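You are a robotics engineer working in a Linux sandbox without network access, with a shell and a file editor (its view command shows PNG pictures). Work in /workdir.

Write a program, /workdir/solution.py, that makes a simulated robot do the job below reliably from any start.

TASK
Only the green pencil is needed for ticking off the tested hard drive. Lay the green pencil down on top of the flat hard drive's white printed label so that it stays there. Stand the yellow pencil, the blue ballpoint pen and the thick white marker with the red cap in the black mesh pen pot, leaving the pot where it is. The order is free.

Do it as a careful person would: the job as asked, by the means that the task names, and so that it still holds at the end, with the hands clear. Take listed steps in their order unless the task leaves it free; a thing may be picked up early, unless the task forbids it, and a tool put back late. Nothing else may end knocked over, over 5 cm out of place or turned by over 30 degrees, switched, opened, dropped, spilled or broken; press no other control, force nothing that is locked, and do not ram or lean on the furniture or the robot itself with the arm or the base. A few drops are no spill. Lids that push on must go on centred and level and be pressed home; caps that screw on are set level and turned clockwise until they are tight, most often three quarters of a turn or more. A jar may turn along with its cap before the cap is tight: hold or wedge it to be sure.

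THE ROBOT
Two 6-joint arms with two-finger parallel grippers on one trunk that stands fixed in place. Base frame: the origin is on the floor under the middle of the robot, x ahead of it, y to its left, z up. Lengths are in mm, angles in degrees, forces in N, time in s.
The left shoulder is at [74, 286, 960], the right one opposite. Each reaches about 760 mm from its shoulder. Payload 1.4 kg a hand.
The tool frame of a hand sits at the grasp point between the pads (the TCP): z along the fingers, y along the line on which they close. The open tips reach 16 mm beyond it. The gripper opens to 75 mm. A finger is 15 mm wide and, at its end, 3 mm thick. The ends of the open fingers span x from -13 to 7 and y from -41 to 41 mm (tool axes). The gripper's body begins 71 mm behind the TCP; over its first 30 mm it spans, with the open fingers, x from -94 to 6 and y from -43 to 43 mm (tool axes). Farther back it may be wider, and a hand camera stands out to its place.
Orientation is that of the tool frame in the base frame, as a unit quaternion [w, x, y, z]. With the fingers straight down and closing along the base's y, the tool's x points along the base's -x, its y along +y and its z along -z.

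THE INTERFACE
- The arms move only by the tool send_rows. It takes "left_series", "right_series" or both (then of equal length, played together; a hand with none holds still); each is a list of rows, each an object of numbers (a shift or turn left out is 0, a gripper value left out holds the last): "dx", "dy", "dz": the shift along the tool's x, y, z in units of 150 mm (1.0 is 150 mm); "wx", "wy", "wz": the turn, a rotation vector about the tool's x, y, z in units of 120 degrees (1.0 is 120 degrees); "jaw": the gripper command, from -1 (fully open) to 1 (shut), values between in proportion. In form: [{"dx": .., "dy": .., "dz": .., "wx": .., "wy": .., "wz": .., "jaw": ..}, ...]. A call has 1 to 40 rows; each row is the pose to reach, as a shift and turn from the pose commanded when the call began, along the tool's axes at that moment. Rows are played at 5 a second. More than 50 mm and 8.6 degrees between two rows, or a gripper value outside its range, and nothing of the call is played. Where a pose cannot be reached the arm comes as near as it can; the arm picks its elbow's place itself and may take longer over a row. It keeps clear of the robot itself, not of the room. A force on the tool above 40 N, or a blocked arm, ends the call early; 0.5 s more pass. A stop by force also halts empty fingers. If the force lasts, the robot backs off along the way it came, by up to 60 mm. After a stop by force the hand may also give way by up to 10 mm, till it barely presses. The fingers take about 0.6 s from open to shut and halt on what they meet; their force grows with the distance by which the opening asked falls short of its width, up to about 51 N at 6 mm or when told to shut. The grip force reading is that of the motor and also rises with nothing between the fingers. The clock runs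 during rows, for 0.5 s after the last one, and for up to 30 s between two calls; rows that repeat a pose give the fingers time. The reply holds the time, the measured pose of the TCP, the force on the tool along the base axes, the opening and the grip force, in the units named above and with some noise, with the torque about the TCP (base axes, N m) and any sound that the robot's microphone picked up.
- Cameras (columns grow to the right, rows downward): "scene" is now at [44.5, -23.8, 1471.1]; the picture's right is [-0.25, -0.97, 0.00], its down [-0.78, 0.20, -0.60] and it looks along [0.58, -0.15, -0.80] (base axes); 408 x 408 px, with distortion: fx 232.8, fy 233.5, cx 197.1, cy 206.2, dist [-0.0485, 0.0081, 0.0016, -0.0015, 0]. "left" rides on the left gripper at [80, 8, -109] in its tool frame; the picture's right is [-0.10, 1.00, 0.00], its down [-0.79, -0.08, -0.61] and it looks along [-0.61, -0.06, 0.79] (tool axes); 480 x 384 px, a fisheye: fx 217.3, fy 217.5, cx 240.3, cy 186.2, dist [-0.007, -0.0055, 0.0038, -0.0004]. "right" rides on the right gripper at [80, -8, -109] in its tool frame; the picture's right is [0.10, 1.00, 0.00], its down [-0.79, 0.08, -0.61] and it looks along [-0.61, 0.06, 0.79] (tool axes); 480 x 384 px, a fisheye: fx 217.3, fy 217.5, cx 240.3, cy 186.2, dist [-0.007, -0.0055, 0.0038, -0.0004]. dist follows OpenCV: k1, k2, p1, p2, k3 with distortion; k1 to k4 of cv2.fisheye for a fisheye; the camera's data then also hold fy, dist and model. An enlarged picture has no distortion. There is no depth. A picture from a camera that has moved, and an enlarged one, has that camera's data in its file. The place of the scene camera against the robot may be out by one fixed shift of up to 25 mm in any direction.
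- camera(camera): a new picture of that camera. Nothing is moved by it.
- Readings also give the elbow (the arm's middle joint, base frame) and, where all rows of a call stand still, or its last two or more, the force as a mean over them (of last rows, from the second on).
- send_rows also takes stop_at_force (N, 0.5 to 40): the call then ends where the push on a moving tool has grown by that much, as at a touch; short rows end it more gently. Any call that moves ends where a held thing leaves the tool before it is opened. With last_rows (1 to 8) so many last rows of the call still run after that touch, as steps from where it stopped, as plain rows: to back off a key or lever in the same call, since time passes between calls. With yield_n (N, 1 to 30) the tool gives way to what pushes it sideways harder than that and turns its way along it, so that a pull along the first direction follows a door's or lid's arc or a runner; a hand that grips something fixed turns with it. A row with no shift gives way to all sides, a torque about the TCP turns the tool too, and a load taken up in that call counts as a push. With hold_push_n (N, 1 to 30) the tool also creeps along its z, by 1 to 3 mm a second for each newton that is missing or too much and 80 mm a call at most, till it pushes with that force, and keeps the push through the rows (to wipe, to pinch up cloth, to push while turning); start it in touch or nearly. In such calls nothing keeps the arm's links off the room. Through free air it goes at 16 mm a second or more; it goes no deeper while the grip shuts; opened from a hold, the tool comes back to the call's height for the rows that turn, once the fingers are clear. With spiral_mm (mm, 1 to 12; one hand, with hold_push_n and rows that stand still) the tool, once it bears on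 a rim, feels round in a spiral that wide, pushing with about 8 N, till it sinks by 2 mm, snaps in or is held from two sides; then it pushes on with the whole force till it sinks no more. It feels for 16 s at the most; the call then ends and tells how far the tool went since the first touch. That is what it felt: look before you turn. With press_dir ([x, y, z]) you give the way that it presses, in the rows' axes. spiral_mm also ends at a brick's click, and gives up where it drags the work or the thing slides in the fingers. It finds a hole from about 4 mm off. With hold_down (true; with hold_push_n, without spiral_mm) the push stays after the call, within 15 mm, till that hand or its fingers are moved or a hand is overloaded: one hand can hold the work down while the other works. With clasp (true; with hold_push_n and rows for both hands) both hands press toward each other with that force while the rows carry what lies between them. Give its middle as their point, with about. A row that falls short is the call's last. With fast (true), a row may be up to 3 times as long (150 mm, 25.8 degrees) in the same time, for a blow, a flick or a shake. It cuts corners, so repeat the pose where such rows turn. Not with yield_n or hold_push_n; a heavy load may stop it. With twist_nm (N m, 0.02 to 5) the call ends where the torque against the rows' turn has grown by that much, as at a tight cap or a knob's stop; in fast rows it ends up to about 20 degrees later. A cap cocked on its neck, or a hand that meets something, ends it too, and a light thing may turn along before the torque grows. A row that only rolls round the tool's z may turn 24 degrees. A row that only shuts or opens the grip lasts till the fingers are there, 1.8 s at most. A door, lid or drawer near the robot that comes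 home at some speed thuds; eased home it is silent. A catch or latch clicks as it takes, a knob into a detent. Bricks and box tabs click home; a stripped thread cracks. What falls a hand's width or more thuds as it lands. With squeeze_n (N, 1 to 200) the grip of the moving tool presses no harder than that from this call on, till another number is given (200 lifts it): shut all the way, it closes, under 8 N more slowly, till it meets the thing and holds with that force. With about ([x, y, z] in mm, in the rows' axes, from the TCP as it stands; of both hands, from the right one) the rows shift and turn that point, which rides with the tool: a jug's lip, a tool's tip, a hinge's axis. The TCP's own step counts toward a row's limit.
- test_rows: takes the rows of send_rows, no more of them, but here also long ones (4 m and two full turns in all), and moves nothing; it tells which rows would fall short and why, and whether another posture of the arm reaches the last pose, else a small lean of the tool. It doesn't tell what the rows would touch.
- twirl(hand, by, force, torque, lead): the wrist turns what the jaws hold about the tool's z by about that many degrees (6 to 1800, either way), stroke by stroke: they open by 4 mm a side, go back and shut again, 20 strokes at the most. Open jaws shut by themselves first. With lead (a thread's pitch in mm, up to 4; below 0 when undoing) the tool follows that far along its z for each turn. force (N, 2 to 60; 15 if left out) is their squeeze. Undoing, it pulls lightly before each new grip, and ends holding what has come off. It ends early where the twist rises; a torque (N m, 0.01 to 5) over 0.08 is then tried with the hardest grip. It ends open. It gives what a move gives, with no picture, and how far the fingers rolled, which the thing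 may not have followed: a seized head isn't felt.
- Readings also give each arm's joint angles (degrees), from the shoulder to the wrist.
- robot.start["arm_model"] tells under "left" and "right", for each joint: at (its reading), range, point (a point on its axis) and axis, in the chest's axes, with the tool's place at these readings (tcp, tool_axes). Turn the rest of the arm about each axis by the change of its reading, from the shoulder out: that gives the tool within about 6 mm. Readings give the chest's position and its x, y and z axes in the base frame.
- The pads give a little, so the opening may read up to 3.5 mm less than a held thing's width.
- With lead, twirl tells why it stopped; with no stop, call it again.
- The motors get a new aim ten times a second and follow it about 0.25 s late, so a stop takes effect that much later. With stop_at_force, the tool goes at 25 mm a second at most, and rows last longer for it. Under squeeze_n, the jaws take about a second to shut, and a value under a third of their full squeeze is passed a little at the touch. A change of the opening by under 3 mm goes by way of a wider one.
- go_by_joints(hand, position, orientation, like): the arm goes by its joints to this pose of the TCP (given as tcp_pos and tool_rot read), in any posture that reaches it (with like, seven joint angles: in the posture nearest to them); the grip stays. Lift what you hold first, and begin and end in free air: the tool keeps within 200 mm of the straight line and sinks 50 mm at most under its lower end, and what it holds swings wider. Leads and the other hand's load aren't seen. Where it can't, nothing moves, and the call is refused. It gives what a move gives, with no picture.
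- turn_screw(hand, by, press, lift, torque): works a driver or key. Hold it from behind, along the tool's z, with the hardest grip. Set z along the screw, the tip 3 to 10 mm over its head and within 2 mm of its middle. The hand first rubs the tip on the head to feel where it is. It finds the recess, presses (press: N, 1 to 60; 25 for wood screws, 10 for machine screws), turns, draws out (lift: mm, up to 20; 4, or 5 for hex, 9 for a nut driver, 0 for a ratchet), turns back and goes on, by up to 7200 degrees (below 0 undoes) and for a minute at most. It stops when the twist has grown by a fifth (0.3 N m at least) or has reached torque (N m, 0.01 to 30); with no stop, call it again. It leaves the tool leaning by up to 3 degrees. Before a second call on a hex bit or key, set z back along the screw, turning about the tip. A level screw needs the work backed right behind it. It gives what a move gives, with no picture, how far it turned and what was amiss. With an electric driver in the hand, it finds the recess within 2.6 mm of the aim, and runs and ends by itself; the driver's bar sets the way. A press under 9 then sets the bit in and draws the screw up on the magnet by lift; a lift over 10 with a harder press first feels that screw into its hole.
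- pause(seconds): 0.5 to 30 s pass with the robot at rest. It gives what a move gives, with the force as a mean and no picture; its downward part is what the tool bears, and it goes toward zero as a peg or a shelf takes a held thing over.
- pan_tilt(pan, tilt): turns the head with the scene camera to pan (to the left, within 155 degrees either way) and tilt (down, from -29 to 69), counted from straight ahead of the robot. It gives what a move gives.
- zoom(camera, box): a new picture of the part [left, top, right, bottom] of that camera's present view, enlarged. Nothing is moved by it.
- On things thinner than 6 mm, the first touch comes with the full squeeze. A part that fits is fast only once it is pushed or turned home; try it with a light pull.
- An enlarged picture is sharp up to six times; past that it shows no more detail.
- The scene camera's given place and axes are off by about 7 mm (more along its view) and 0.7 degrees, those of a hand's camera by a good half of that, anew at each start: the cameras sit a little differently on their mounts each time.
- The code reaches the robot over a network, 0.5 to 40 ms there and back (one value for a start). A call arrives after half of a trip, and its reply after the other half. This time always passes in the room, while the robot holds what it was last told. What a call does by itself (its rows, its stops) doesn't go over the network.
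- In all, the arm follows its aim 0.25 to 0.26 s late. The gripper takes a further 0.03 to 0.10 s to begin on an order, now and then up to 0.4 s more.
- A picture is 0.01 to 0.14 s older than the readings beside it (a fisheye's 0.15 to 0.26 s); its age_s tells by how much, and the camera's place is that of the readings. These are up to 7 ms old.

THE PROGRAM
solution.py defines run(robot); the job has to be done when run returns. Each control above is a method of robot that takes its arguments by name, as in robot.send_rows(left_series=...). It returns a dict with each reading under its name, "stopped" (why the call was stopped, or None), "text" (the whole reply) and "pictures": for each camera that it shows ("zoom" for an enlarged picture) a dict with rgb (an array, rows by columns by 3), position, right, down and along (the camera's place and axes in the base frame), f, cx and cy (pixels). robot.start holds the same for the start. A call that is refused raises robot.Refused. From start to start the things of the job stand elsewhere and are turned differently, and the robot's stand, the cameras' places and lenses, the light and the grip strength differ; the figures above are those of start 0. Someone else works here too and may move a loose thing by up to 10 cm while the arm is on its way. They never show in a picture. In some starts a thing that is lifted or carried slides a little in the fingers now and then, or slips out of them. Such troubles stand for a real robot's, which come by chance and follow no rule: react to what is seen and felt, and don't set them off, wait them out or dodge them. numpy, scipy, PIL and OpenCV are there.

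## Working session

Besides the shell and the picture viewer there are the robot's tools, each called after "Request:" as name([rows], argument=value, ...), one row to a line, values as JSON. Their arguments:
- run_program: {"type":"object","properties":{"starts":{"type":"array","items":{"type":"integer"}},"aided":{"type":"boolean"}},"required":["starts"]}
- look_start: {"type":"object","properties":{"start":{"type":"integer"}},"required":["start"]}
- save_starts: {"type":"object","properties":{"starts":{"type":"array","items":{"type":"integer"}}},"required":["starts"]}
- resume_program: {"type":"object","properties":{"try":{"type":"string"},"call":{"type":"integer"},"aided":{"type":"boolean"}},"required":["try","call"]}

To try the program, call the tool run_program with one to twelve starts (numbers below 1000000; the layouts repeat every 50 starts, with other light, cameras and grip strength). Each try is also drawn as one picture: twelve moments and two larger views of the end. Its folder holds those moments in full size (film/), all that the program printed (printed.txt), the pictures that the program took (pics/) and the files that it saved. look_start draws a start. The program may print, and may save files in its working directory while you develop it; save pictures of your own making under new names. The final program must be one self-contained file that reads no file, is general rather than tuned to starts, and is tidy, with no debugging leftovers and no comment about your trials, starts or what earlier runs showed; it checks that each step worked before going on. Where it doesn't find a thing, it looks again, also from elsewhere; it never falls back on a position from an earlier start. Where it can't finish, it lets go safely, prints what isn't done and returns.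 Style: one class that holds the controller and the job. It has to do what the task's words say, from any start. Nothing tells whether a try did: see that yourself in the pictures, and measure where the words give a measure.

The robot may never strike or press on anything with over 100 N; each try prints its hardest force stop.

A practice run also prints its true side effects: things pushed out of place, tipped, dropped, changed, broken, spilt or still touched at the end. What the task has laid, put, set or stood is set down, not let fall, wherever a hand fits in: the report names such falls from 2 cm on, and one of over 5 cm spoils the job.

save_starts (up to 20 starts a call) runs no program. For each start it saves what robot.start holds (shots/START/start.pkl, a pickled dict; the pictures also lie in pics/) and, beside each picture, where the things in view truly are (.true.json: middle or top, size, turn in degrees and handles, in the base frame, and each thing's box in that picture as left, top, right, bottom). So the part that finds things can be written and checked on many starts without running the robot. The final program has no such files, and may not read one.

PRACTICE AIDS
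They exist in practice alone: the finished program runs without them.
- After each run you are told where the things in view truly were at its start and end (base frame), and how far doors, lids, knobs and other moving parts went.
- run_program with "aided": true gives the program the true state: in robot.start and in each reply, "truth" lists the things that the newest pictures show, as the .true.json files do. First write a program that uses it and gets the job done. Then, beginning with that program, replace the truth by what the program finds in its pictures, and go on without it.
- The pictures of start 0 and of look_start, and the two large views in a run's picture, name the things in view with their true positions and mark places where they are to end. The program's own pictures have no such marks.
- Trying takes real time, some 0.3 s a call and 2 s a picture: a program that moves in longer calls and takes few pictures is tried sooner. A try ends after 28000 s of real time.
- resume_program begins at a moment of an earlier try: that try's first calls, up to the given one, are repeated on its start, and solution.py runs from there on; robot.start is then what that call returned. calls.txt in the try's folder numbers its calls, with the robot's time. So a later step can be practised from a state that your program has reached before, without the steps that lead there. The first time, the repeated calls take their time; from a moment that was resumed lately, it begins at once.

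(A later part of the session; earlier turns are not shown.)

```bash
cd /workdir && ls && wc -l src/*.py && cat src/00_head.py src/40_grips.py
```

```text
__pycache__
dev
pics
runs
shots
solution.py
src
src_v1
src_v2
src_v3
src_v4
start0
view
   67 src/00_head.py
   95 src/10_geometry.py
  198 src/20_pictures.py
  358 src/30_things.py
   94 src/40_grips.py
  698 src/50_job.py
 1510 total
"""Stands three pens in the mesh pot and lays the green pencil on the hard drive's label."""

from collections import Counter
from contextlib import suppress
from functools import cache
from itertools import product

import cv2
import numpy as np
from scipy import ndimage
from scipy.optimize import least_squares
from scipy.spatial import cKDTree
from scipy.spatial.transform import Rotation

UP = np.array([0.0, 0.0, 1.0])

# The arms. Joints: base turn, shoulder, elbow, wrist pitch, wrist yaw, roll.
ARM_BASE = {"left": np.array([60.0, 300.0, 960.0]), "right": np.array([60.0, -300.0, 960.0])}
SHOULDER, UPPER_ARM, FOREARM, WRIST_LINK, LONGEST_SPAN = 20.0, 264.0, 252.2, 74.0, 507.0
FOREARM_BEND = np.radians(13.76)
WRIST_TO_TCP = np.array([44.0, 0.0, 166.3])
JOINT_RANGE = np.array([[-140, 140], [-88, 118], [30, 175], [-88, 88], [-88, 88], [-118, 118]], float)
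ARM_BALLS = np.array([45, 35, 42, 35, 35, 35, 45.0])
NEAREST_X = 260.0
OTHER = {"left": "right", "right": "left"}

# The bench, as deep as the arms can work on it, and the map: a top view of it at 1 mm a pixel.
BENCH_Z, WORK_DEPTH = 760.0, 350.0
MAP_CORNER, MAP_SIZE = np.array([280.0, -600.0]), (650, 1220)
FIELD_OF_VIEW = 60.0
GRAZING = 2.6

# The hand, in tool axes. A finger's outline is given as (z, least x, greatest x, thickness).
TIP_CORNER = np.array([5.5, 1.8, 16.0])
FINGER = np.array([[16, -10, 6, 3], [0, -16, 7, 7], [-20, -30, 7, 13], [-40, -52, 7, 20], [-62, -92, 7, 28]], float)
CAMERA_AT = np.array([80.0, 0.0, -109.0])
FULL_OPENING, SQUEEZE = 75.0, 25.0
LAYING_ROLLS = (0, -5, 5, -10, 10, -15, 15)

# The pens: length, radius, where they are gripped to be stood up, and their coloured parts as
# (from, to, radius, colour, weight), the main part first. Places count from the rear end.
PENCIL_PAINT = (23, 158)
PENCIL_ENDS = [(0, 10.5, 3.8, "light", 0.15), (0, 10.5, 3.8, "red", 0.1), (158, 167, 2.5, "light", 0.05)]
PENS = {
    "marker": dict(name="white marker", length=135, radius=9.0, grips=(17, 118), parts=[
        (88, 135, 9.5, "red", 0.45), (8, 86, 9.0, "white", 0.4), (0, 8, 9.0, "red", 0.15)]),
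    "blue": dict(name="blue ballpoint pen", length=142, radius=5.0, grips=(14, 115), parts=[
        (9, 92, 5.0, "blue", 0.75), (94, 130, 4.8, "outline", 0.2), (1, 8, 2.2, "light", 0.05)]),
    "yellow": dict(name="yellow pencil", length=172, radius=3.8, grips=(15, 147), parts=[
        (*PENCIL_PAINT, 3.8, "yellow", 0.7), *PENCIL_ENDS]),
    "green": dict(name="green pencil", length=172, radius=3.8, parts=[
        (*PENCIL_PAINT, 3.8, "green", 0.7), *PENCIL_ENDS]),
    "red": dict(name="red ballpoint pen", length=142, radius=5.0, parts=[(9, 92, 5.0, "red", 1.0)]),
    "black": dict(name="black ballpoint pen", length=142, radius=5.0, parts=[
        (10, 124, 5.0, "outline", 0.45), (10, 124, 5.0, "dark", 0.45), (1, 8, 2.2, "light", 0.1)]),
}

# The pot and the drive.
POT_FLOOR, POT_RIM, POT_INSIDE, POT_OUTSIDE = BENCH_Z + 4, BENCH_Z + 98, 37.0, 41.0
POT_RINGS = ((39.5, BENCH_Z + 95), (40.5, BENCH_Z + 6))
SLOT_LEVELS, SLANT = np.linspace(0.14, 1.45, 9)[:, None], 0.6
DRIVE_TOP, DRIVE_SIZE, LABEL_SIZE = BENCH_Z + 9.5, np.array([112.0, 72.0]), np.array([79.5, 62.5])

# The job: these go into the pot, the one that is gripped highest last. The pens that are in it get a wider berth.
FOR_THE_POT = ("blue", "marker", "yellow")
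JOB = (*FOR_THE_POT, "green")
BERTH = {"red": 4.0, "black": 5.0}


# ---------------------------------------------------------------- the hand and its grips
# A grip is a dict of hand, kind, cost, and the pen's centre and direction in tool axes.


def hand_balls(opening, grip=None):
    """The hand, with the pen in it, as rows of (x, y, z, radius) in tool axes."""
    balls = [[x, y, -86, 18] for x in (-78, -44, -10) for y in (-28, 0, 28)]
    balls += [[-44, 0, -118, 32], [-44, 0, -145, 32], [15, 0, -125, 14], [48, 0, -120, 14], [*CAMERA_AT, 22]]
    for z in (13, 6, -2, -12, -24, -38, -54):
        low, high, thick = (np.interp(-z, -FINGER[:, 0], FINGER[:, k]) for k in (1, 2, 3))
        balls += [[x, side * (opening + thick) / 2, z, thick / 2]
                  for x in np.linspace(low + thick / 2, high - thick / 2, 3) for side in (-1, 1)]
    if grip is not None:
        balls += [[*point, PENS[grip["kind"]]["radius"]] for point in pen_axis(grip["kind"], grip, 9)]
    return np.array(balls)


def grips(kind, stations):
    """Grips of a lying pen with the fingertips on the ground; stations are (place, end that faces the camera)."""
    pen = PENS[kind]
    for hand, (station, end), pitch in product(OTHER, stations, (-45, -38, -30, -20, -10, 0, 10, 20, 29, 37)):
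        sin, cos = np.sin(np.radians(pitch)), np.cos(np.radians(pitch))
        x = -2 - 5 * np.clip(pitch / 15, -1, 1)
        corner = FINGER[0, 1] if pitch > 0 else FINGER[0, 2]
        point = np.array([x, 0, FINGER[0, 0] - (pen["radius"] - (x - corner) * sin) / cos])
        direction = end * np.array([cos, 0, sin])
        yield dict(hand=hand, kind=kind, point=point, end=end, cost=(pitch / 25) ** 2, direction=direction,
                   centre=point + (pen["length"] / 2 - station) * direction)


def holding_poses(grip, centres, directions, fingers):
    """Tool poses that bring the gripped pen to the given poses, with the fingers pointing the given way."""
    def frame(first, second):
        second = unit(second - (second * first).sum(-1, keepdims=True) * first)
        return np.stack([first, second, np.cross(first, second)], -1)

    axes = frame(directions, fingers) @ frame(grip["direction"], UP).T
    return centres - apply(axes, grip["centre"]), axes


def shortfall(room, wanted, least):
    """A cost that is 0 with the wanted room, 1 with the least, and endless below that."""
    return np.where(room < least, np.inf, ((wanted - room).clip(0) / (wanted - least)) ** 2)


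def pot_slots(kinds, others, front, breadth):
    """The best ways for the first of these pens to stand in the pot such that the rest find room too: offsets on the
    floor and at the rim, and costs. Others are (offsets at the SLOT_LEVELS, radius). The marker stands by itself and
    needs the most room for the fingers, so it is best at the front. The thin pens lean over till they meet the rim,
    along which they would slide or roll unless their feet are near the middle. They go in on a SLANT, which is a
    share of their lean."""
    radius, upright = PENS[kinds[0]]["radius"], kinds[0] == "marker"
    room = POT_INSIDE - radius
    if upright:
        angle, foot = combinations(np.arange(0, 360, 8), (0, 8, 14, 19))
        top = rest = foot + 2
        cost = 4 * (0.6 - level(angle)[:, :2] @ front).clip(0) ** 3
    else:
        angle, foot, top = combinations(np.arange(0, 360, 6), (3, 6, 9, 12, 15), room - np.array([6, 9, 12]))
        rest = np.full(len(top), room)
        cost = ((room - top) / 12) ** 2 + 2 * shortfall(top - foot, 16, 7.5)
        cost += (12 if kinds[0] == "blue" else 1) * (foot / (room - foot)) ** 2
    foot, top, rest = (offset[:, None] * level(angle)[:, :2] for offset in (foot, top, rest))
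    way_in, let_go, resting = (foot[:, None] + SLOT_LEVELS * lean[:, None]
                               for lean in (SLANT * (top - foot), top - foot, rest - foot))
    for line, other_radius in others:
        for own in (way_in, let_go, resting):
            gap = np.linalg.norm(own - line, axis=-1).min(-1) - radius - other_radius
            cost = cost + (1 + 0.8 * radius) * ((11 - gap).clip(0) / 11) ** 2 + 10 * (-gap).clip(0)
    best = np.argsort(cost)[:breadth]
    if kinds[1:]:
        cost[best] += [pot_slots(kinds[1:], [*others, (resting[i], radius)], front, 3)[2].min() for i in best]
    return foot[best], top[best], cost[best]


def distance_to(obstacles, points):
    """Distance from points to the nearest obstacle, given as (tree of points, radius), up to about 100 mm."""
    return np.min([tree.query(points, distance_upper_bound=radius + 100)[0] - radius for tree, radius in obstacles],
                  axis=0).clip(max=100)


def screened(eyes, points, centres, radii):
    """For each eye, the share of the points that balls hide from it."""
    rays, offsets = points - eyes[..., None, :], centres - eyes[..., None, :]
    along = (unit(rays) @ np.swapaxes(offsets, -1, -2)).clip(0)
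    in_line = (offsets ** 2).sum(-1)[..., None, :] - along ** 2 < radii ** 2
    return (in_line & (along < np.linalg.norm(rays, axis=-1, keepdims=True))).any(-1).mean(-1)


def between(start, goal, share):
    """The pose a share of the straight way from one pose to another."""
    return start[0] + share * (goal[0] - start[0]), turn(share * rotvec(goal[1] @ start[1].T)) @ start[1]
```

```bash
cd /workdir && sed -n 1,420p src/50_job.py
```

```text
class PenTidier:
    """The controller and the job. Poses are (TCP, tool axes) in the map's frame, unless said to be as read."""

    def __init__(self, robot):
        self.robot, self.now = robot, robot.start
        self.aim = {hand: self.reading(hand) for hand in OTHER}
        self.error = {hand: (np.zeros(3), np.eye(3)) for hand in OTHER}
        self.mount = {hand: np.zeros(3) for hand in OTHER}
        self.held = dict.fromkeys(OTHER)
        self.placed = set()
        self.scene, self.scene_lift, self.map, self.bench, self.edge = None, 0.0, None, None, None
        self.pot, self.pot_seen, self.pot_checked = None, False, False
        self.label, self.lying, self.standing, self.clutter = None, {}, {}, np.zeros((0, 3))
        self.tries, self.grips_tried = Counter(), Counter()
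        self.random = np.random.default_rng(0)

    # ------------------------------------------------------------ where the arms are

    def reading(self, hand):
        w, x, y, z = self.now[hand + "_tool_rot"]
        return np.array(self.now[hand + "_tcp_pos"], float), Rotation.from_quat([x, y, z, w]).as_matrix()

    def pose(self, hand):
        (tcp, axes), (shift, spin) = self.reading(hand), self.error[hand]
        return tcp + shift, spin @ axes

    def as_read(self, hand, tcp, axes):
        shift, spin = self.error[hand]
        return tcp - shift, spin.T @ axes

    def opening(self, hand):
        return self.now[hand + "_gripper_width"]

    def reach_cost(self, hand, tcp, axes):
        return 4 * shortfall(inverse(hand, *self.as_read(hand, tcp, axes))[1], 12, 2.5)

    def body(self, hand, tcp, axes, balls):
        """Centres and radii of the balls of a hand and its arm."""
        q, _ = inverse(hand, *self.as_read(hand, tcp, axes))
        elbow, knuckle, wrist, yaw_axis = forward(hand, q)[2]
        arm = [wrist, wrist - 45 * yaw_axis] + [knuckle + k * (elbow - knuckle) for k in np.linspace(0, 1, 5)]
        centres = [tcp[..., None, :] + apply(axes[..., None, :, :], balls[:, :3]),
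                   np.stack(arm, -2) + self.error[hand][0]]
        return np.concatenate(centres, -2), np.concatenate([balls[:, 3], ARM_BALLS])

    def present_body(self, hand):
        return self.body(hand, *self.pose(hand), hand_balls(self.opening(hand)))

    def obstacles(self, hand, but=(), other_poses=()):
        """What a hand has to keep clear of, but for the things named; the other arm counts where it is and will be."""
        other = OTHER[hand]
        groups = [(self.clutter, 6.0)]
        for pose in [self.pose(other), *other_poses]:
            centres, radii = self.body(other, *pose, hand_balls(self.opening(other), self.held[other]))
            groups += [(centres[radii < 30], 35.0), (centres[radii >= 30], 60.0)]
        groups += [(pen_axis(kind, pen, 3)[2:-2], PENS[kind]["radius"] + BERTH.get(kind, 0))
                   for kind, pen in {**self.lying, **self.standing}.items() if kind not in but]
        if self.pot is not None:
            angle, height = combinations(np.arange(0, 360, 6), np.arange(0, POT_RIM - BENCH_Z - 1, 6))
            groups.append((self.pot + 39 * level(angle) + height[:, None] * UP, 3.0))
        if self.label is not None and "drive" not in but:
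            groups.append((drive_points(self.label, DRIVE_TOP - 3), 3.0))
        radii = sorted({radius for points, radius in groups if len(points)})
        return [(cKDTree(np.concatenate([points for points, r in groups if r == radius])), radius) for radius in radii]

    def clearance(self, hand, tcp, axes, balls, obstacles, landing=False):
        """The least gap between the arm and the obstacles or the bench. In a landing, the fingers may meet the bench,
        and the thicker parts need more room, as the hand sways."""
        centres, radii = self.body(hand, tcp, axes, balls)
        to_things = distance_to(obstacles, centres) - 8 * (landing & (radii > 6))
        to_bench = centres[..., 2] - BENCH_Z + 50 * (landing & (radii < 12))
        return (np.minimum(to_things, to_bench) - radii).min(-1)

    # ------------------------------------------------------------ moving

    def send(self, hand, poses, opening=None, **options):
        """Plays poses as the motors read them."""
        jaw = {} if opening is None else {"jaw": float(1 - 2 * opening / FULL_OPENING)}
        poses = [within_reach(hand, *pose) for pose in poses]
        for first in range(0, len(poses), 40):
            tcp, axes = self.aim[hand]
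            steps = [np.concatenate([axes.T @ (p - tcp) / 150, rotvec(axes.T @ a) / 120]).tolist()
                     for p, a in poses[first:first + 40]]
            rows = [dict(zip(("dx", "dy", "dz", "wx", "wy", "wz"), step), **jaw) for step in steps]
            self.now = self.robot.send_rows(**{hand + "_series": rows}, **options)
            self.aim[hand] = self.reading(hand) if self.now["stopped"] else poses[first:first + 40][-1]
            self.check_grips()
            if self.now["stopped"]:
                raise RuntimeError(self.now["stopped"])

    def check_grips(self):
        for hand, grip in self.held.items():
            if grip is not None and self.opening(hand) < 2:
                self.held[hand], self.pot_checked = None, False
                raise RuntimeError(f"the {hand} hand has lost the {PENS[grip['kind']]['name']}")

    def set_opening(self, hand, opening):
        self.send(hand, [self.aim[hand]] * 3, opening, squeeze_n=SQUEEZE)

    def slide(self, hand, goal, step=12.0):
        """Goes straight to a pose, keeping the lead that the command has over the lagging arm."""
        aim, here, goal = self.aim[hand], self.reading(hand), self.as_read(hand, *goal)
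        end = aim[0] + goal[0] - here[0], goal[1] @ here[1].T @ aim[1]
        count = int(max(np.linalg.norm(end[0] - aim[0]) / step, np.linalg.norm(rotvec(end[1] @ aim[1].T)) / 3)) + 1
        self.send(hand, [between(aim, end, min(k / count, 1)) for k in range(1, count + 2)])

    def shift(self, hand, by, step=12.0):
        tcp, axes = self.pose(hand)
        self.slide(hand, (tcp + by, axes), step)

    def route(self, hand, goal):
        """Joint angles along a clear way to a pose: straight in the joints, or by one or two places between."""
        start, end = inverse(hand, *self.aim[hand])[0], inverse(hand, *self.as_read(hand, *goal))[0]
        balls, obstacles = hand_balls(self.opening(hand), self.held[hand]), self.obstacles(hand)
        shift, spin = self.error[hand]
        for count, spread in ((1, 0), (60, 10), (200, 25)):
            corners = start + np.array([0, 0.3, 0.7, 1])[:, None] * (end - start) + np.zeros((count, 4, 6))
            detour = self.random.normal(0, spread, (count, 1, 6)) + self.random.normal(0, spread / 2, (count, 2, 6))
            corners[:, 1:3] = (corners[:, 1:3] + detour - [0, spread / 2, 0, 0, 0, 0]).clip(*(JOINT_RANGE + [2, -2]).T)
            share = np.linspace(0, 1, 11)[:, None]
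            q = (corners[:, :-1, None] * (1 - share) + corners[:, 1:, None] * share).reshape(count, -1, 6)
            tcp, axes, _ = forward(hand, q)
            gaps = self.clearance(hand, tcp + shift, spin @ axes, balls, obstacles)
            from_ends = np.linalg.norm(tcp[:, :, None] - tcp[:1, None, [0, -1]], axis=-1)
            wanted = (gaps[:1, None, [0, -1]] - 3 + from_ends / 4).min(-1).clip(max=35)
            lack = (wanted - gaps).clip(0).max(-1) + (NEAREST_X - tcp[..., 0]).clip(0).max(-1) * (self.map is not None)
            cost = 10 * lack + np.linalg.norm(np.diff(corners, axis=1), axis=-1).sum(-1)
            if self.held[hand] is not None:
                cost += 2 * (self.edge[0] + 30 - tcp[..., 0]).clip(0).mean(-1)
            if lack[cost.argmin()] < (12 if spread == 25 else 3):
                return corners[cost.argmin()]
        return None

    def travel(self, hand, goals, opening=None):
        """Goes to the first of the poses to which there is a clear way."""
        corners = next((way for goal in goals if (way := self.route(hand, goal)) is not None), None)
        if corners is None:
            raise RuntimeError(f"no clear way for the {hand} arm")
        way = np.concatenate([np.linspace(a, b, 120) for a, b in zip(corners, corners[1:])])
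        tcp, axes, _ = forward(hand, ndimage.uniform_filter1d(np.pad(way, ((20, 20), (0, 0)), "edge"), 31, axis=0))
        turns = np.linalg.norm(rotvec(axes[1:] @ axes[:-1].transpose(0, 2, 1)), axis=1)
        pace = 1.0 if self.held[hand] is None else 0.75
        rows = np.cumsum(np.maximum(np.linalg.norm(np.diff(tcp, axis=0), axis=1) / 38, turns / 6.8) / pace)
        share = np.linspace(0, 1, int(rows[-1] * 1.15) + 3)[1:]
        picks = np.searchsorted(rows, rows[-1] * (0.75 * share + 0.25 * share ** 2 * (3 - 2 * share)))
        picks = [*np.minimum(picks + 1, len(tcp) - 1), -1]
        self.send(hand, [(tcp[i], axes[i]) for i in picks], opening)

    def park(self, hand):
        """Raises a hand out of the scene camera's view of the bench, with its fingertips before the wall."""
        side = np.sign(ARM_BASE[hand][1])
        (shift, spin), tcp = self.error[hand], np.array([470, 450 * side, 1170])
        if np.linalg.norm(self.reading(hand)[0] - tcp) > 30:
            opening = FULL_OPENING if self.held[hand] is None else None
            self.travel(hand, [(tcp + shift, spin @ tool_axes(np.array(15 * side), np.array(100)))], opening)

    def come_down(self, hand, goal, heights, way=UP):
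        """Goes to the given heights over a pose in turn, along a way that may slant."""
        for height in heights:
            self.slide(hand, (goal[0] + height * way, goal[1]))
            if self.reading(hand)[0][2] - self.aim[hand][0][2] > 17:
                raise RuntimeError(f"something is in the way of the {hand} hand")

    def touch_down(self, hand, goal, heights, way=UP):
        """Comes down, at last in small steps, till the hand stalls for longer than friction makes it; then eases off.
        A stall high over the goal has to last longer."""
        self.come_down(hand, goal, heights, way)
        height, missed = self.pose(hand)[0][2] - goal[0][2], 0.0
        while missed < 4 + np.clip(height - 5, 0, 5):
            if height < -20:
                raise RuntimeError(f"the {hand} hand met nothing to set down on")
            self.shift(hand, -2.5 * (way if height > 0 else UP))
            before, height = height, self.pose(hand)[0][2] - goal[0][2]
            missed = missed + 2.5 - (before - height) if before - height < 0.9 else 0.0
        self.shift(hand, (missed - 1) * UP)

    # ------------------------------------------------------------ looking

    def scene_view(self, box):
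        view = as_view(self.robot.zoom(camera="scene", box=[float(v) for v in box])["pictures"]["zoom"])
        return dict(view, position=view["position"] + self.scene_lift * UP)

    def hand_view(self, hand, box=None):
        if box is None:
            view = as_view(self.robot.camera(camera=hand)["pictures"][hand])
        else:
            view = as_view(self.robot.zoom(camera=hand, box=[float(v) for v in box])["pictures"]["zoom"])
        return dict(view, position=view["position"] + view["axes"] @ self.mount[hand])

    def on_map(self, hand, view):
        shift, spin = self.error[hand]
        return moved(view, self.reading(hand)[0], np.concatenate([rotvec(spin), shift]))

    def measure_mount(self, hand):
        """Finds where the hand's camera truly sits from where it shows the fingertips."""
        view, (tcp, axes) = self.hand_view(hand, [155, 85, 325, 255]), self.reading(hand)
        tips = tcp + (TIP_CORNER + [0, self.opening(hand) / 2, 0]) * [[1, -1, 1], [1, 1, 1]] @ axes.T
        pixels = [finger_tip(view, guess) for guess in project(view, tips)]
        if all(pixel is not None for pixel in pixels):
            self.mount[hand] = least_squares(
                lambda x: (project(dict(view, position=view["position"] + view["axes"] @ x), tips) - pixels).ravel(),
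                np.zeros(3), bounds=(-16, 16)).x

    def look(self, hand):
        """A picture of the hand's camera, fitted to the map by the bench's grain, which tells where the hand is.
        None if it does not fit."""
        raw = self.hand_view(hand)
        hidden = own_hand_mask(raw, *self.reading(hand), self.opening(hand))
        for doubt in (16, 90) if hand in self.placed else (90,):
            change = register(self.on_map(hand, raw), hidden, self.bench, self.pose(hand)[0], doubt)
            if change is not None:
                shift, spin = self.error[hand]
                self.error[hand] = shift + change[3:], turn(change[:3]) @ spin
                self.placed.add(hand)
                return self.on_map(hand, raw)
        return None

    def look_from_higher(self, hand):
        """A second look; where that does not fit the map either, the hand is taken to be off as it was before."""
        tcp, axes = self.pose(hand)
        self.shift(hand, 65 * UP)
        view = self.look(hand) or self.on_map(hand, self.hand_view(hand))
        self.come_down(hand, (tcp, axes), [30, 0])
        return view

    def survey(self):
        """Maps the bench with the arms out of view and finds the things on it."""
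        for hand in sorted(OTHER, key=lambda hand: -self.pose(hand)[0][2]):
            self.park(hand)
        self.now = self.robot.pan_tilt(pan=0, tilt=52)
        scene = as_view(self.robot.camera(camera="scene")["pictures"]["scene"])
        self.scene = dict(scene, position=scene["position"] + self.scene_lift * UP)
        tiles = [self.scene_view(box) for box in tile_boxes(self.scene)]
        if self.map is None:
            for hand in OTHER:
                self.measure_mount(hand)
            self.scene_lift = (scene["position"][2] - BENCH_Z) * (1 / map_scale(top_view(tiles)) - 1)
            for view in [self.scene, *tiles]:
                view["position"] = view["position"] + self.scene_lift * UP
        self.map = top_view(tiles)
        self.bench = grain(log_grey(self.map), self.map["rgb"].max(-1) > 0)
        self.edge = find_front_edge(self.map)
        self.pot_seen = self.note_pot([self.map])
        self.label, self.lying = None, {}
        self.note_things(self.map)

    def missing(self):
        """The names of the things that are still needed but not found."""
        at_hand = [*self.lying, *self.standing, *(grip["kind"] for grip in self.held.values() if grip)]
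        return ([kind for kind in JOB if kind not in at_hand] + ["pot"] * (not self.pot_seen)
                + ["label"] * (self.label is None))

    def note_things(self, view):
        """Seeks the label and the lying pens in a view, as far as they are not found yet."""
        self.label = self.label or find_label(view)
        for kind in JOB:
            if kind in self.missing():
                self.note_lying_pen(view, kind)
        self.clutter = find_clutter(self.map, self.outlines(), self.edge)

    def outlines(self):
        """For each known thing, points that span it."""
        outlines = [np.concatenate([pen_axis(kind, pen, 40) + PENS[kind]["radius"] * level(angle)
                                    for angle in range(0, 360, 45)])
                    for kind, pen in {**self.lying, **self.standing}.items()]
        if self.pot is not None:
            outlines.append(self.pot_space(146))
        if self.label is not None:
            outlines.append(np.concatenate([drive_points(self.label, z) for z in (BENCH_Z, DRIVE_TOP)]))
        return outlines

    def pot_space(self, height):
        angle, z = combinations(np.arange(0, 360, 20), (0, height))
        return self.pot + POT_OUTSIDE * level(angle) + z[:, None] * UP

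    def note_pot(self, views):
        """Whether the views show the pot. If it has been moved, the pens in it go along and have to be checked."""
        pot, score = find_pot(views)
        if score > 0.33 and (self.pot is None or np.linalg.norm(pot - self.pot) > 3):
            for pen in self.standing.values():
                pen["centre"] = pen["centre"] + pot - self.pot
            self.pot, self.pot_checked = pot, False
        return score > 0.33

    def from_pot(self, kind, pen):
        return np.inf if self.pot is None else np.linalg.norm((pen_axis(kind, pen) - self.pot)[:, :2], axis=1).min()

    def note_lying_pen(self, view, kind):
        """Seeks a lying pen. One that stands in the pot looks much like one that lies right behind it."""
        pen = find_lying_pen(view, kind, self.edge[0] + WORK_DEPTH)
        if pen is None or self.from_pot(kind, pen) < POT_INSIDE:
            return
        if self.label is not None:
            eye = view["position"]
            raised = on_plane(eye, pen["centre"] - eye, DRIVE_TOP + PENS[kind]["radius"])
            if (np.abs(on_label(self.label, raised)) < DRIVE_SIZE / 2).all():
                pen = settle_lying_pen(view, kind, raised, bearing(pen["direction"]))
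        self.lying[kind] = pen

    def viewpoints(self, hand, points, eyes, other_poses):
        """Poses from which a hand sees the points, past the other arm and from another side than the eyes; the best
        comes first."""
        middle = points.mean(0) * [1, 1, 0]
        azimuth, glance, distance, height, tilt = combinations(
            np.arange(-150, 151, 10), (-24, 0, 24), np.arange(180, 521, 30), np.arange(990, 1151, 40),
            np.arange(10, 61, 10))
        eye = middle - distance[:, None] * level(azimuth) + height[:, None] * UP
        axes = tool_axes(azimuth + glance, tilt)
        tcp = eye - axes @ CAMERA_AT
        cost = self.reach_cost(hand, tcp, axes) + shortfall(tcp[:, 0], NEAREST_X + 40, NEAREST_X + 15)
        cost += np.hypot(distance, height - points[:, 2].mean()) / 70 + (glance / 30) ** 2
        cost += self.random.uniform(0, 0.6, len(cost))
        for other in eyes:
            cost += 8 * (level(azimuth) @ level(bearing(middle - other))) ** 6
        tcp, axes, eye, cost = (values[np.isfinite(cost)] for values in (tcp, axes, eye, cost))
        rays = (points - eye[:, None]) @ axes
        rise = np.degrees(np.arctan2(-rays[..., 0], rays[..., 2]))
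        cost += 3 * shortfall(rise.min(-1), 12, -6) + 3 * shortfall(-rise.max(-1), -46, -60)
        tcp, axes, eye, rays, cost = (values[np.argsort(cost)[:1400]] for values in (tcp, axes, eye, rays, cost))
        balls = hand_balls(FULL_OPENING)
        cost += 5 * shortfall(self.clearance(hand, tcp, axes, balls, self.obstacles(hand, (), other_poses)), 60, 25)
        cost += 20 * screened(eye, points, *self.present_body(OTHER[hand]))
        fingers = balls[balls[:, 3] < 14]
        cost += 20 * screened(CAMERA_AT, CAMERA_AT + rays, fingers[:, :3], fingers[:, 3] + 4)
        return [(tcp[i], axes[i]) for i in np.argsort(cost)[:40:5] if np.isfinite(cost[i])]

    def watch(self, hand, points, eyes, other_poses=()):
        """A look of a hand at the points, or None."""
        poses = self.viewpoints(hand, points, eyes, other_poses)
        if not poses:
            return None
        self.travel(hand, poses, FULL_OPENING)
        return self.look(hand)

    def pot_views(self, points, other_poses=()):
        """Enlarged views of points at the pot from different sides: the scene camera's, unless an arm hides them, and
        at least two of the free hands. Views that do not show the pot in its place are left out."""
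        views = []
        if sum(screened(self.scene["position"], points, *self.present_body(hand)) for hand in OTHER) < 0.3:
            views += aimed_at_pot(self.scene_view(zoom_box(self.scene, points)), self.pot)
        eyes, wanted = [view["position"] for view in views], len(views) + 2
        for hand in (self.free_hands() * 5)[:5]:
            view = self.watch(hand, points, eyes, other_poses)
            eyes.append(self.pose(hand)[0] + self.pose(hand)[1] @ CAMERA_AT)
            if view is not None:
                views += aimed_at_pot(self.on_map(hand, self.hand_view(hand, zoom_box(view, points))), self.pot)
            if len(views) >= wanted and parallax(views, self.pot) > 0.55:
                break
        if len(views) < 2:
            raise RuntimeError("the pot does not show where it was")
        return views

    def free_hands(self):
        return [hand for hand in OTHER if self.held[hand] is None]

    def check_pot(self):
        """Finds which pens stand in the pot, and how. The black one hardly shows among the others: it is kept."""
        views = self.pot_views(self.pot_space(175))
        kinds = [kind for kind in FOR_THE_POT if kind in self.standing or kind in self.missing()
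                 or kind in self.lying and self.from_pot(kind, self.lying[kind]) < 2 * POT_OUTSIDE]
        for kind in ["red", *kinds]:
            before = self.standing.pop(kind, None)
            pen = find_standing_pen(views, kind, self.pot, self.standing)
            if before and pen_score(views, kind, before["centre"], before["direction"]) > pen["score"] - 0.1:
                pen = dict(before, score=pen["score"])
            if pen["score"] > (0.25 if before else 0.33):
                self.standing[kind] = pen
                self.lying.pop(kind, None)
        if "black" not in self.standing:
            self.standing["black"] = find_leaning_pen(views, "black", self.pot, self.standing)
        self.pot_checked = True

    def search(self):
        """Seeks what is missing on the map and then with the hands' cameras, which see behind things."""
        self.note_things(self.map)
        for hand, y in product(self.free_hands(), (380, 200, 20)):
            if self.missing():
                middle = np.array([self.edge[0] + 170, y * np.sign(ARM_BASE[hand][1]), BENCH_Z])
                self.park(OTHER[hand])
                view = self.watch(hand, middle + 80 * level(np.arange(0, 360, 90)), [self.scene["position"]])
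                if view is not None:
                    self.pot_seen = self.pot_seen or self.note_pot([view])
                    self.note_things(view)

    # ------------------------------------------------------------ planning

    def landing_costs(self, grip, centres, directions, rolls):
        """For each pose of a lying pen and each roll about it: the tool's pose and the cost of reaching it."""
        directions, rolls = np.broadcast_arrays(directions[:, None], np.array(rolls, float)[:, None])
        tcp, axes = holding_poses(grip, centres[:, None], directions, turn((directions * rolls).reshape(-1, 3)).reshape(
            *rolls.shape, 3) @ -UP)
        cost = np.maximum(self.reach_cost(grip["hand"], tcp, axes), self.reach_cost(grip["hand"], tcp + 75 * UP, axes))
        return tcp, axes, cost + (rolls[..., 0] / (3.5 + PENS[grip["kind"]]["radius"])) ** 2

    def best_landing(self, grip, centres, directions, extra, rolls, obstacles):
        """The best of the ways to have the gripped pen lie at one of the poses: (cost, tool pose)."""
        tcp, axes, cost = self.landing_costs(grip, centres, directions, rolls)
        cost = cost + np.reshape(extra, (-1, 1))
        best = np.unravel_index(np.argsort(cost, axis=None)[:min(40, max(np.isfinite(cost).sum(), 1))], cost.shape)
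        tcp, axes, cost = tcp[best], axes[best], cost[best]
        balls = hand_balls(2 * PENS[grip["kind"]]["radius"] + 16)
        gaps = [self.clearance(grip["hand"], tcp + rise * UP, axes, balls, obstacles, True) for rise in (0, 35, 70)]
        cost = cost + 8 * shortfall(np.min(gaps, 0), 16, 0)
        i = cost.argmin()
        return cost[i], (tcp[i], axes[i])

    def around_pen(self, hand, kind):
        """What a hand has to keep clear of as it picks a pen, which may lie on the drive."""
        return self.obstacles(hand, [kind, "drive"] if self.lying[kind]["centre"][2] > DRIVE_TOP else [kind])

    def best_pick(self, grip, obstacles):
        pen = self.lying[grip["kind"]]
        return self.best_landing(grip, pen["centre"][None], pen["direction"][None], grip["cost"],
                                 (0, -4, 4, -8, 8, -12, 12, -16, 16), obstacles)

    def slots_for(self, kind):
        """Ways for the pen to stand in the pot: centres, ways up and costs."""
        others = []
```

```bash
cd /workdir && sed -n 420,900p src/50_job.py
```

```text
        others = []
        for other, pen in self.standing.items():
            line = on_plane(pen["centre"], pen["direction"], POT_FLOOR + SLOT_LEVELS * (POT_RIM - POT_FLOOR))
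            others.append(((line - self.pot)[:, :2], PENS[other]["radius"] + BERTH.get(other, 0) / 2))
        to_come = [other for other in FOR_THE_POT if other != kind and other not in self.standing]
        foot, top, cost = pot_slots([kind, *to_come], others, -unit(self.pot[:2]), 160)
        return *standing_pose(kind, self.pot, foot, top), cost - cost.min()

    def hover_height(self):
        """How far above the pot's floor a pen's foot clears the pens in it."""
        return max([POT_RIM + 48, *(pen_axis(*item)[:, 2].max() for item in self.standing.items())]) + 18 - POT_FLOOR

    def best_insertion(self, grip, slots, obstacles, seen=None):
        """The best way to lower the gripped pen into the pot: (cost, tool pose, the way up from there). A hand whose
        pen has been seen had better stay as it is; one whose pen did not show leaves the scene camera's way."""
        hand, rise = grip["hand"], self.hover_height()
        centres, ups, slot_cost = slots
        slot, azimuth = combinations(np.argsort(slot_cost)[:80], np.arange(-130, 131, 6))
        slot = slot.astype(int)
        tcp, axes = holding_poses(grip, centres[slot], -grip["end"] * ups[slot], level(azimuth))
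        way = UP + SLANT * (ups[slot] / ups[slot, 2:] - UP)
        cost = slot_cost[slot] + np.max([self.reach_cost(hand, tcp + k * way, axes) for k in (0, rise + 25)], 0)
        in_the_way = (level(azimuth) @ level(bearing(self.pot - self.scene["position"]))).clip(0) ** 12
        cost += in_the_way * (12 if seen is False else 1)
        if seen:
            here = self.pose(hand)
            cost += np.linalg.norm(rotvec(axes @ here[1].T), axis=1) / 10
            cost += np.linalg.norm((tcp + rise * way - here[0])[:, :2], axis=1) / 15
        best = np.argsort(cost)[:min(1100, max(np.isfinite(cost).sum(), 1))]
        balls = hand_balls(2 * PENS[grip["kind"]]["radius"] + 6)
        gaps = [self.clearance(hand, (tcp + k * way)[best], axes[best], balls, obstacles) for k in (-4, 20)]
        cost = cost[best] + 14 * shortfall(np.min(gaps, 0), 10, -3)
        i = best[cost.argmin()]
        return cost.min(), (tcp[i], axes[i]), way[i]

    def label_spots(self, hand):
        """Ways for the pencil to lie across the label's middle: centres, directions and costs."""
        headings = self.label["heading"] + np.arange(0, 360, 7.5)
        centres = np.tile(self.label["centre"] + PENS["green"]["radius"] * UP, (len(headings), 1))
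        ends = centres[:, None] + level(headings)[:, None] * np.array([-86, -74, -62, 62, 74, 86])[:, None]
        gap = distance_to(self.obstacles(hand, ("green", "drive")), ends + 6 * UP).min(-1)
        aslant = np.sin(np.radians(headings - self.label["heading"])) ** 2
        return centres, level(headings), 6 * shortfall(gap, 16, 4) + aslant

    def free_spots(self, hand, kind):
        """Ways for a pen to lie on bare bench: centres, directions and costs."""
        x, y, heading = combinations(np.arange(30, 200, 30), np.arange(-420, 421, 35), np.arange(0, 360, 20))
        centres = np.stack([x + self.edge[0] + self.edge[1] * y, y, np.full(len(x), BENCH_Z + PENS[kind]["radius"])], 1)
        line = centres[:, None] + level(heading)[:, None] * np.linspace(-0.5, 0.5, 9)[:, None] * PENS[kind]["length"]
        inside = (line[..., 0] - self.edge[0] - self.edge[1] * line[..., 1]).min(-1)
        cost = 4 * shortfall(distance_to(self.obstacles(hand, [kind]), line).min(-1), 70, 22)
        cost += 3 * shortfall(inside, 50, 8)
        free = np.isfinite(cost)
        return centres[free], level(heading[free]), cost[free]

    def plan(self, kind):
        """The grip for the pen; if no good one does the job from where it lies, with spots to lay it on first."""
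        pen = PENS[kind]
        middle = [(pen["length"] / 2, 1), (pen["length"] / 2, -1)]
        obstacles = {hand: self.around_pen(hand, kind) for hand in OTHER}
        if kind == "green":
            spots = {hand: self.label_spots(hand) for hand in OTHER}
            choices = list(grips(kind, middle))
        else:
            spots = self.slots_for(kind)
            choices = list(grips(kind, zip(pen["grips"], (1, -1))))

        @cache
        def onward(i):
            grip, hand = choices[i], choices[i]["hand"]
            if kind == "green":
                return self.best_landing(grip, *spots[hand], LAYING_ROLLS, self.obstacles(hand, (kind, "drive")))[0]
            return self.best_insertion(grip, spots, obstacles[hand])[0] + 2 * ((kind, grip["end"]) == ("blue", -1))

        def pick_cost(grip):
            return self.best_pick(grip, obstacles[grip["hand"]])[0] + self.grips_tried[kind, grip["hand"], grip["end"]]

        picks = [pick_cost(grip) for grip in choices]
        cost, i = min((pick + (onward(i) if np.isfinite(pick) else 0), i) for i, pick in enumerate(picks))
        options = [(cost, choices[i], None)]
        effort = 4 * self.tries[kind] - 1.5
        if cost > effort + 0.5:
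            centres, directions, extra = self.free_spots("left", kind)
            extra += np.linalg.norm(centres - self.lying[kind]["centre"], axis=1) / 400
            extra += np.min([self.landing_costs(grip, centres, directions, [0])[2][:, 0] + grip["cost"] + onward(i)
                             for i, grip in enumerate(choices)], 0)
            for grip in grips(kind, product(pen["length"] * np.array([0.2, 0.5, 0.8]), (1, -1))):
                cost = pick_cost(grip)
                if np.isfinite(cost):
                    cost += self.best_landing(grip, centres, directions, extra, (0, -6, 6), obstacles[grip["hand"]])[0]
                    options.append((cost + effort, grip, (centres, directions, extra)))
        cost, grip, spots = min(options, key=lambda option: option[0])
        if not np.isfinite(cost):
            raise RuntimeError(f"no way to reach the {pen['name']}")
        return dict(grip, spots=spots, tries=0)

    # ------------------------------------------------------------ handling

    def pick(self, grip):
        hand, kind = grip["hand"], grip["kind"]
        name, thickness = PENS[kind]["name"], 2 * PENS[kind]["radius"]
        obstacles = self.around_pen(hand, kind)
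        tcp, axes = self.best_pick(grip, obstacles)[1]
        self.travel(hand, [(tcp + 75 * UP, axes)], FULL_OPENING)
        self.come_down(hand, (tcp, axes), [50])
        view, pen = self.look(hand) or self.look_from_higher(hand), self.lying[kind]
        seen = settle_lying_pen(view, kind, pen["centre"], bearing(pen["direction"]))
        astray = np.linalg.norm(pen_axis(kind, seen) - pen_axis(kind, pen), axis=1).max()
        if seen["score"] < 0.4 or astray > 18:
            raise RuntimeError(f"the {name} is not where it was")
        pen = self.lying[kind] = seen if astray > 7 else pen
        cost, goal = self.best_pick(grip, obstacles)
        if not np.isfinite(cost):
            raise RuntimeError(f"the {name} is out of this grip's reach")
        self.set_opening(hand, thickness + 16)
        self.touch_down(hand, goal, [36, 22, 9])
        self.set_opening(hand, 0)
        if not -4.5 < self.opening(hand) - thickness < 5:
            self.set_opening(hand, thickness + 16)
            raise RuntimeError(f"the {hand} hand has missed the {name}")
        slip = (goal[0] - self.pose(hand)[0]) @ pen["direction"]
        self.held[hand] = dict(grip, centre=grip["centre"] + slip * grip["direction"])
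        del self.lying[kind]
        self.shift(hand, 85 * UP)

    def let_go(self, hand, slack, rise):
        self.set_opening(hand, 2 * (PENS[self.held[hand]["kind"]]["radius"] + slack))
        self.held[hand] = None
        self.shift(hand, rise * UP)

    def lay(self, hand, spots, onto_label=False):
        """Lays the held pen on the best of the spots."""
        grip = self.held[hand]
        cost, goal = self.best_landing(grip, *spots, LAYING_ROLLS, self.obstacles(hand, ["drive"] * onto_label))
        if not np.isfinite(cost):
            raise RuntimeError(f"no place to lay the {PENS[grip['kind']]['name']}")
        self.travel(hand, [(goal[0] + 75 * UP, goal[1])])
        self.come_down(hand, goal, [50])
        view = self.look(hand) or self.look_from_higher(hand)
        if onto_label and not shows_label(view, self.label):
            raise RuntimeError("the label is not where it was")
        self.touch_down(hand, goal, [36, 24, 12])
        self.let_go(hand, 4, 85)

    def held_pen(self, hand):
        grip, (tcp, axes) = self.held[hand], self.pose(hand)
        return dict(centre=tcp + axes @ grip["centre"], direction=axes @ grip["direction"])

    def check_held_pen(self, hand, goal):
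        """Corrects the hand's place and the pen's place in it by what the other cameras show, if they show it."""
        grip, (tcp, axes), pen = self.held[hand], self.pose(hand), self.held_pen(hand)
        points = np.concatenate([self.pot_space(0)[::6], pen_axis(grip["kind"], pen, 9)])
        views = self.pot_views(points, [goal])
        point = tcp + axes @ grip["point"]
        pen = find_held_pen(views, grip["kind"], pen, point, axes)
        if pen is None:
            return False
        off = pen["centre"] + (grip["point"] - grip["centre"]) @ grip["direction"] * pen["direction"] - point
        slid = np.clip(off @ pen["direction"] / 3, -5, 5) * pen["direction"]
        self.error[hand] = self.error[hand][0] + off - slid, self.error[hand][1]
        grip.update(centre=axes.T @ (pen["centre"] - tcp - off + slid), direction=axes.T @ pen["direction"])
        return True

    def insert(self, hand):
        """Stands the held pen in the pot, once the other hand has seen it close over its place there."""
        grip, seen, rise = self.held[hand], None, self.hover_height()
        kind, slots = grip["kind"], self.slots_for(grip["kind"])
        for _ in range(5):
            cost, goal, way = self.best_insertion(grip, slots, self.obstacles(hand), seen)
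            if not np.isfinite(cost):
                break
            tcp, axes = self.pose(hand)
            aside = np.linalg.norm((goal[0] + rise * way - tcp)[:2])
            if seen and aside < 20 and np.linalg.norm(rotvec(goal[1] @ axes.T)) < 9:
                self.lower_into_pot(hand, goal, way)
                return
            self.travel(hand, [(goal[0] + (rise + 25) * way, goal[1])])
            self.come_down(hand, goal, [rise + 10 * (seen is None)], way)
            seen = self.check_held_pen(hand, goal)
        raise RuntimeError(f"no way to stand the {PENS[kind]['name']} in the pot")

    def lower_into_pot(self, hand, goal, way):
        kind, rise, self.pot_checked = self.held[hand]["kind"], self.hover_height(), False
        self.touch_down(hand, goal, [rise + 14, rise, *np.linspace(rise - 14, 11, 9)], way)
        if self.pose(hand)[0][2] - goal[0][2] > 12:
            raise RuntimeError(f"the {PENS[kind]['name']} does not go down to the pot's floor")
        room = self.clearance(hand, *self.pose(hand), hand_balls(2 * PENS[kind]["radius"]), self.obstacles(hand))
        self.standing[kind] = self.held_pen(hand)
        self.let_go(hand, np.clip(room - 8, 3, 8), 90)

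    # ------------------------------------------------------------ the job

    def undone(self):
        kinds = [kind for kind in FOR_THE_POT if kind not in self.standing]
        pencil = self.lying.get("green")
        if not (pencil and self.label) or (np.abs(on_label(self.label, pencil["centre"])) > LABEL_SIZE / 2 - 12).any():
            kinds.append("green")
        return kinds

    def take_stock(self):
        """Finds out where everything is now."""
        self.survey()
        if self.pot_seen and (not self.pot_checked or set(self.missing()) & set(FOR_THE_POT)):
            self.check_pot()
        self.search()
        if self.pot_seen and not self.pot_checked:
            self.check_pot()
        for hand in OTHER:
            self.park(hand)

    def place_missing(self, kind):
        return ("label" if kind == "green" else "pot") in self.missing()

    def deliver(self, hand):
        """Takes the held pen to its place, or lays it on the bench to be gripped anew."""
        grip = self.held[hand]
        kind, grip["tries"] = grip["kind"], grip["tries"] + 1
        if grip["tries"] > 2 or self.place_missing(kind):
            self.lay(hand, self.free_spots(hand, kind))
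        elif grip["spots"] is not None:
            self.lay(hand, grip["spots"])
        elif kind == "green":
            self.lay(hand, self.label_spots(hand), onto_label=True)
        else:
            self.insert(hand)

    def step(self):
        """Does the next thing; False if there is nothing left to try."""
        self.take_stock()
        if not any(self.held.values()):
            kinds = [kind for kind in self.undone() if self.tries[kind] < 6]
            if not kinds:
                return False
            kind = min(kinds, key=lambda kind: self.tries[kind] // 3)
            if kind in self.missing() or self.place_missing(kind):
                self.tries[kind] += 3
                raise RuntimeError("not in sight: " + ", ".join(self.missing()))
            self.tries[kind] += 1
            grip = self.plan(kind)
            self.grips_tried[kind, grip["hand"], grip["end"]] += 1
            self.pick(grip)
        self.deliver(next(hand for hand in OTHER if self.held[hand]))
        return True

    def recover(self):
        """Takes the hands straight up, and sets their commands to where they are."""
        for hand in OTHER:
            if self.held[hand] is not None:
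                self.set_opening(hand, 0)
            tcp = self.pose(hand)[0]
            over_pot = self.pot is not None and np.linalg.norm((tcp - self.pot)[:2]) < 2 * POT_OUTSIDE
            self.shift(hand, max((1090 if over_pot else 860) - tcp[2], 0) * UP)
            self.aim[hand] = self.reading(hand)
            self.now = self.robot.go_by_joints(hand=hand, position=self.now[hand + "_tcp_pos"],
                                               orientation=self.now[hand + "_tool_rot"],
                                               like=self.now[hand + "_joint angles"])

    def work(self):
        troubles = (RuntimeError, ValueError, self.robot.Refused)
        for _ in range(24):
            try:
                if not self.step():
                    break
            except troubles as trouble:
                print("Trying again:", trouble)
                for _ in range(3):
                    with suppress(*troubles):
                        self.recover()
                        break
        for hand in OTHER:
            with suppress(*troubles):
                if self.held[hand] is not None:
                    self.lay(hand, self.free_spots(hand, self.held[hand]["kind"]))
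                self.park(hand)
        print("Not done: " + ", ".join(PENS[kind]["name"] for kind in self.undone()) if self.undone() else "Done.")


def run(robot):
    PenTidier(robot).work()
```

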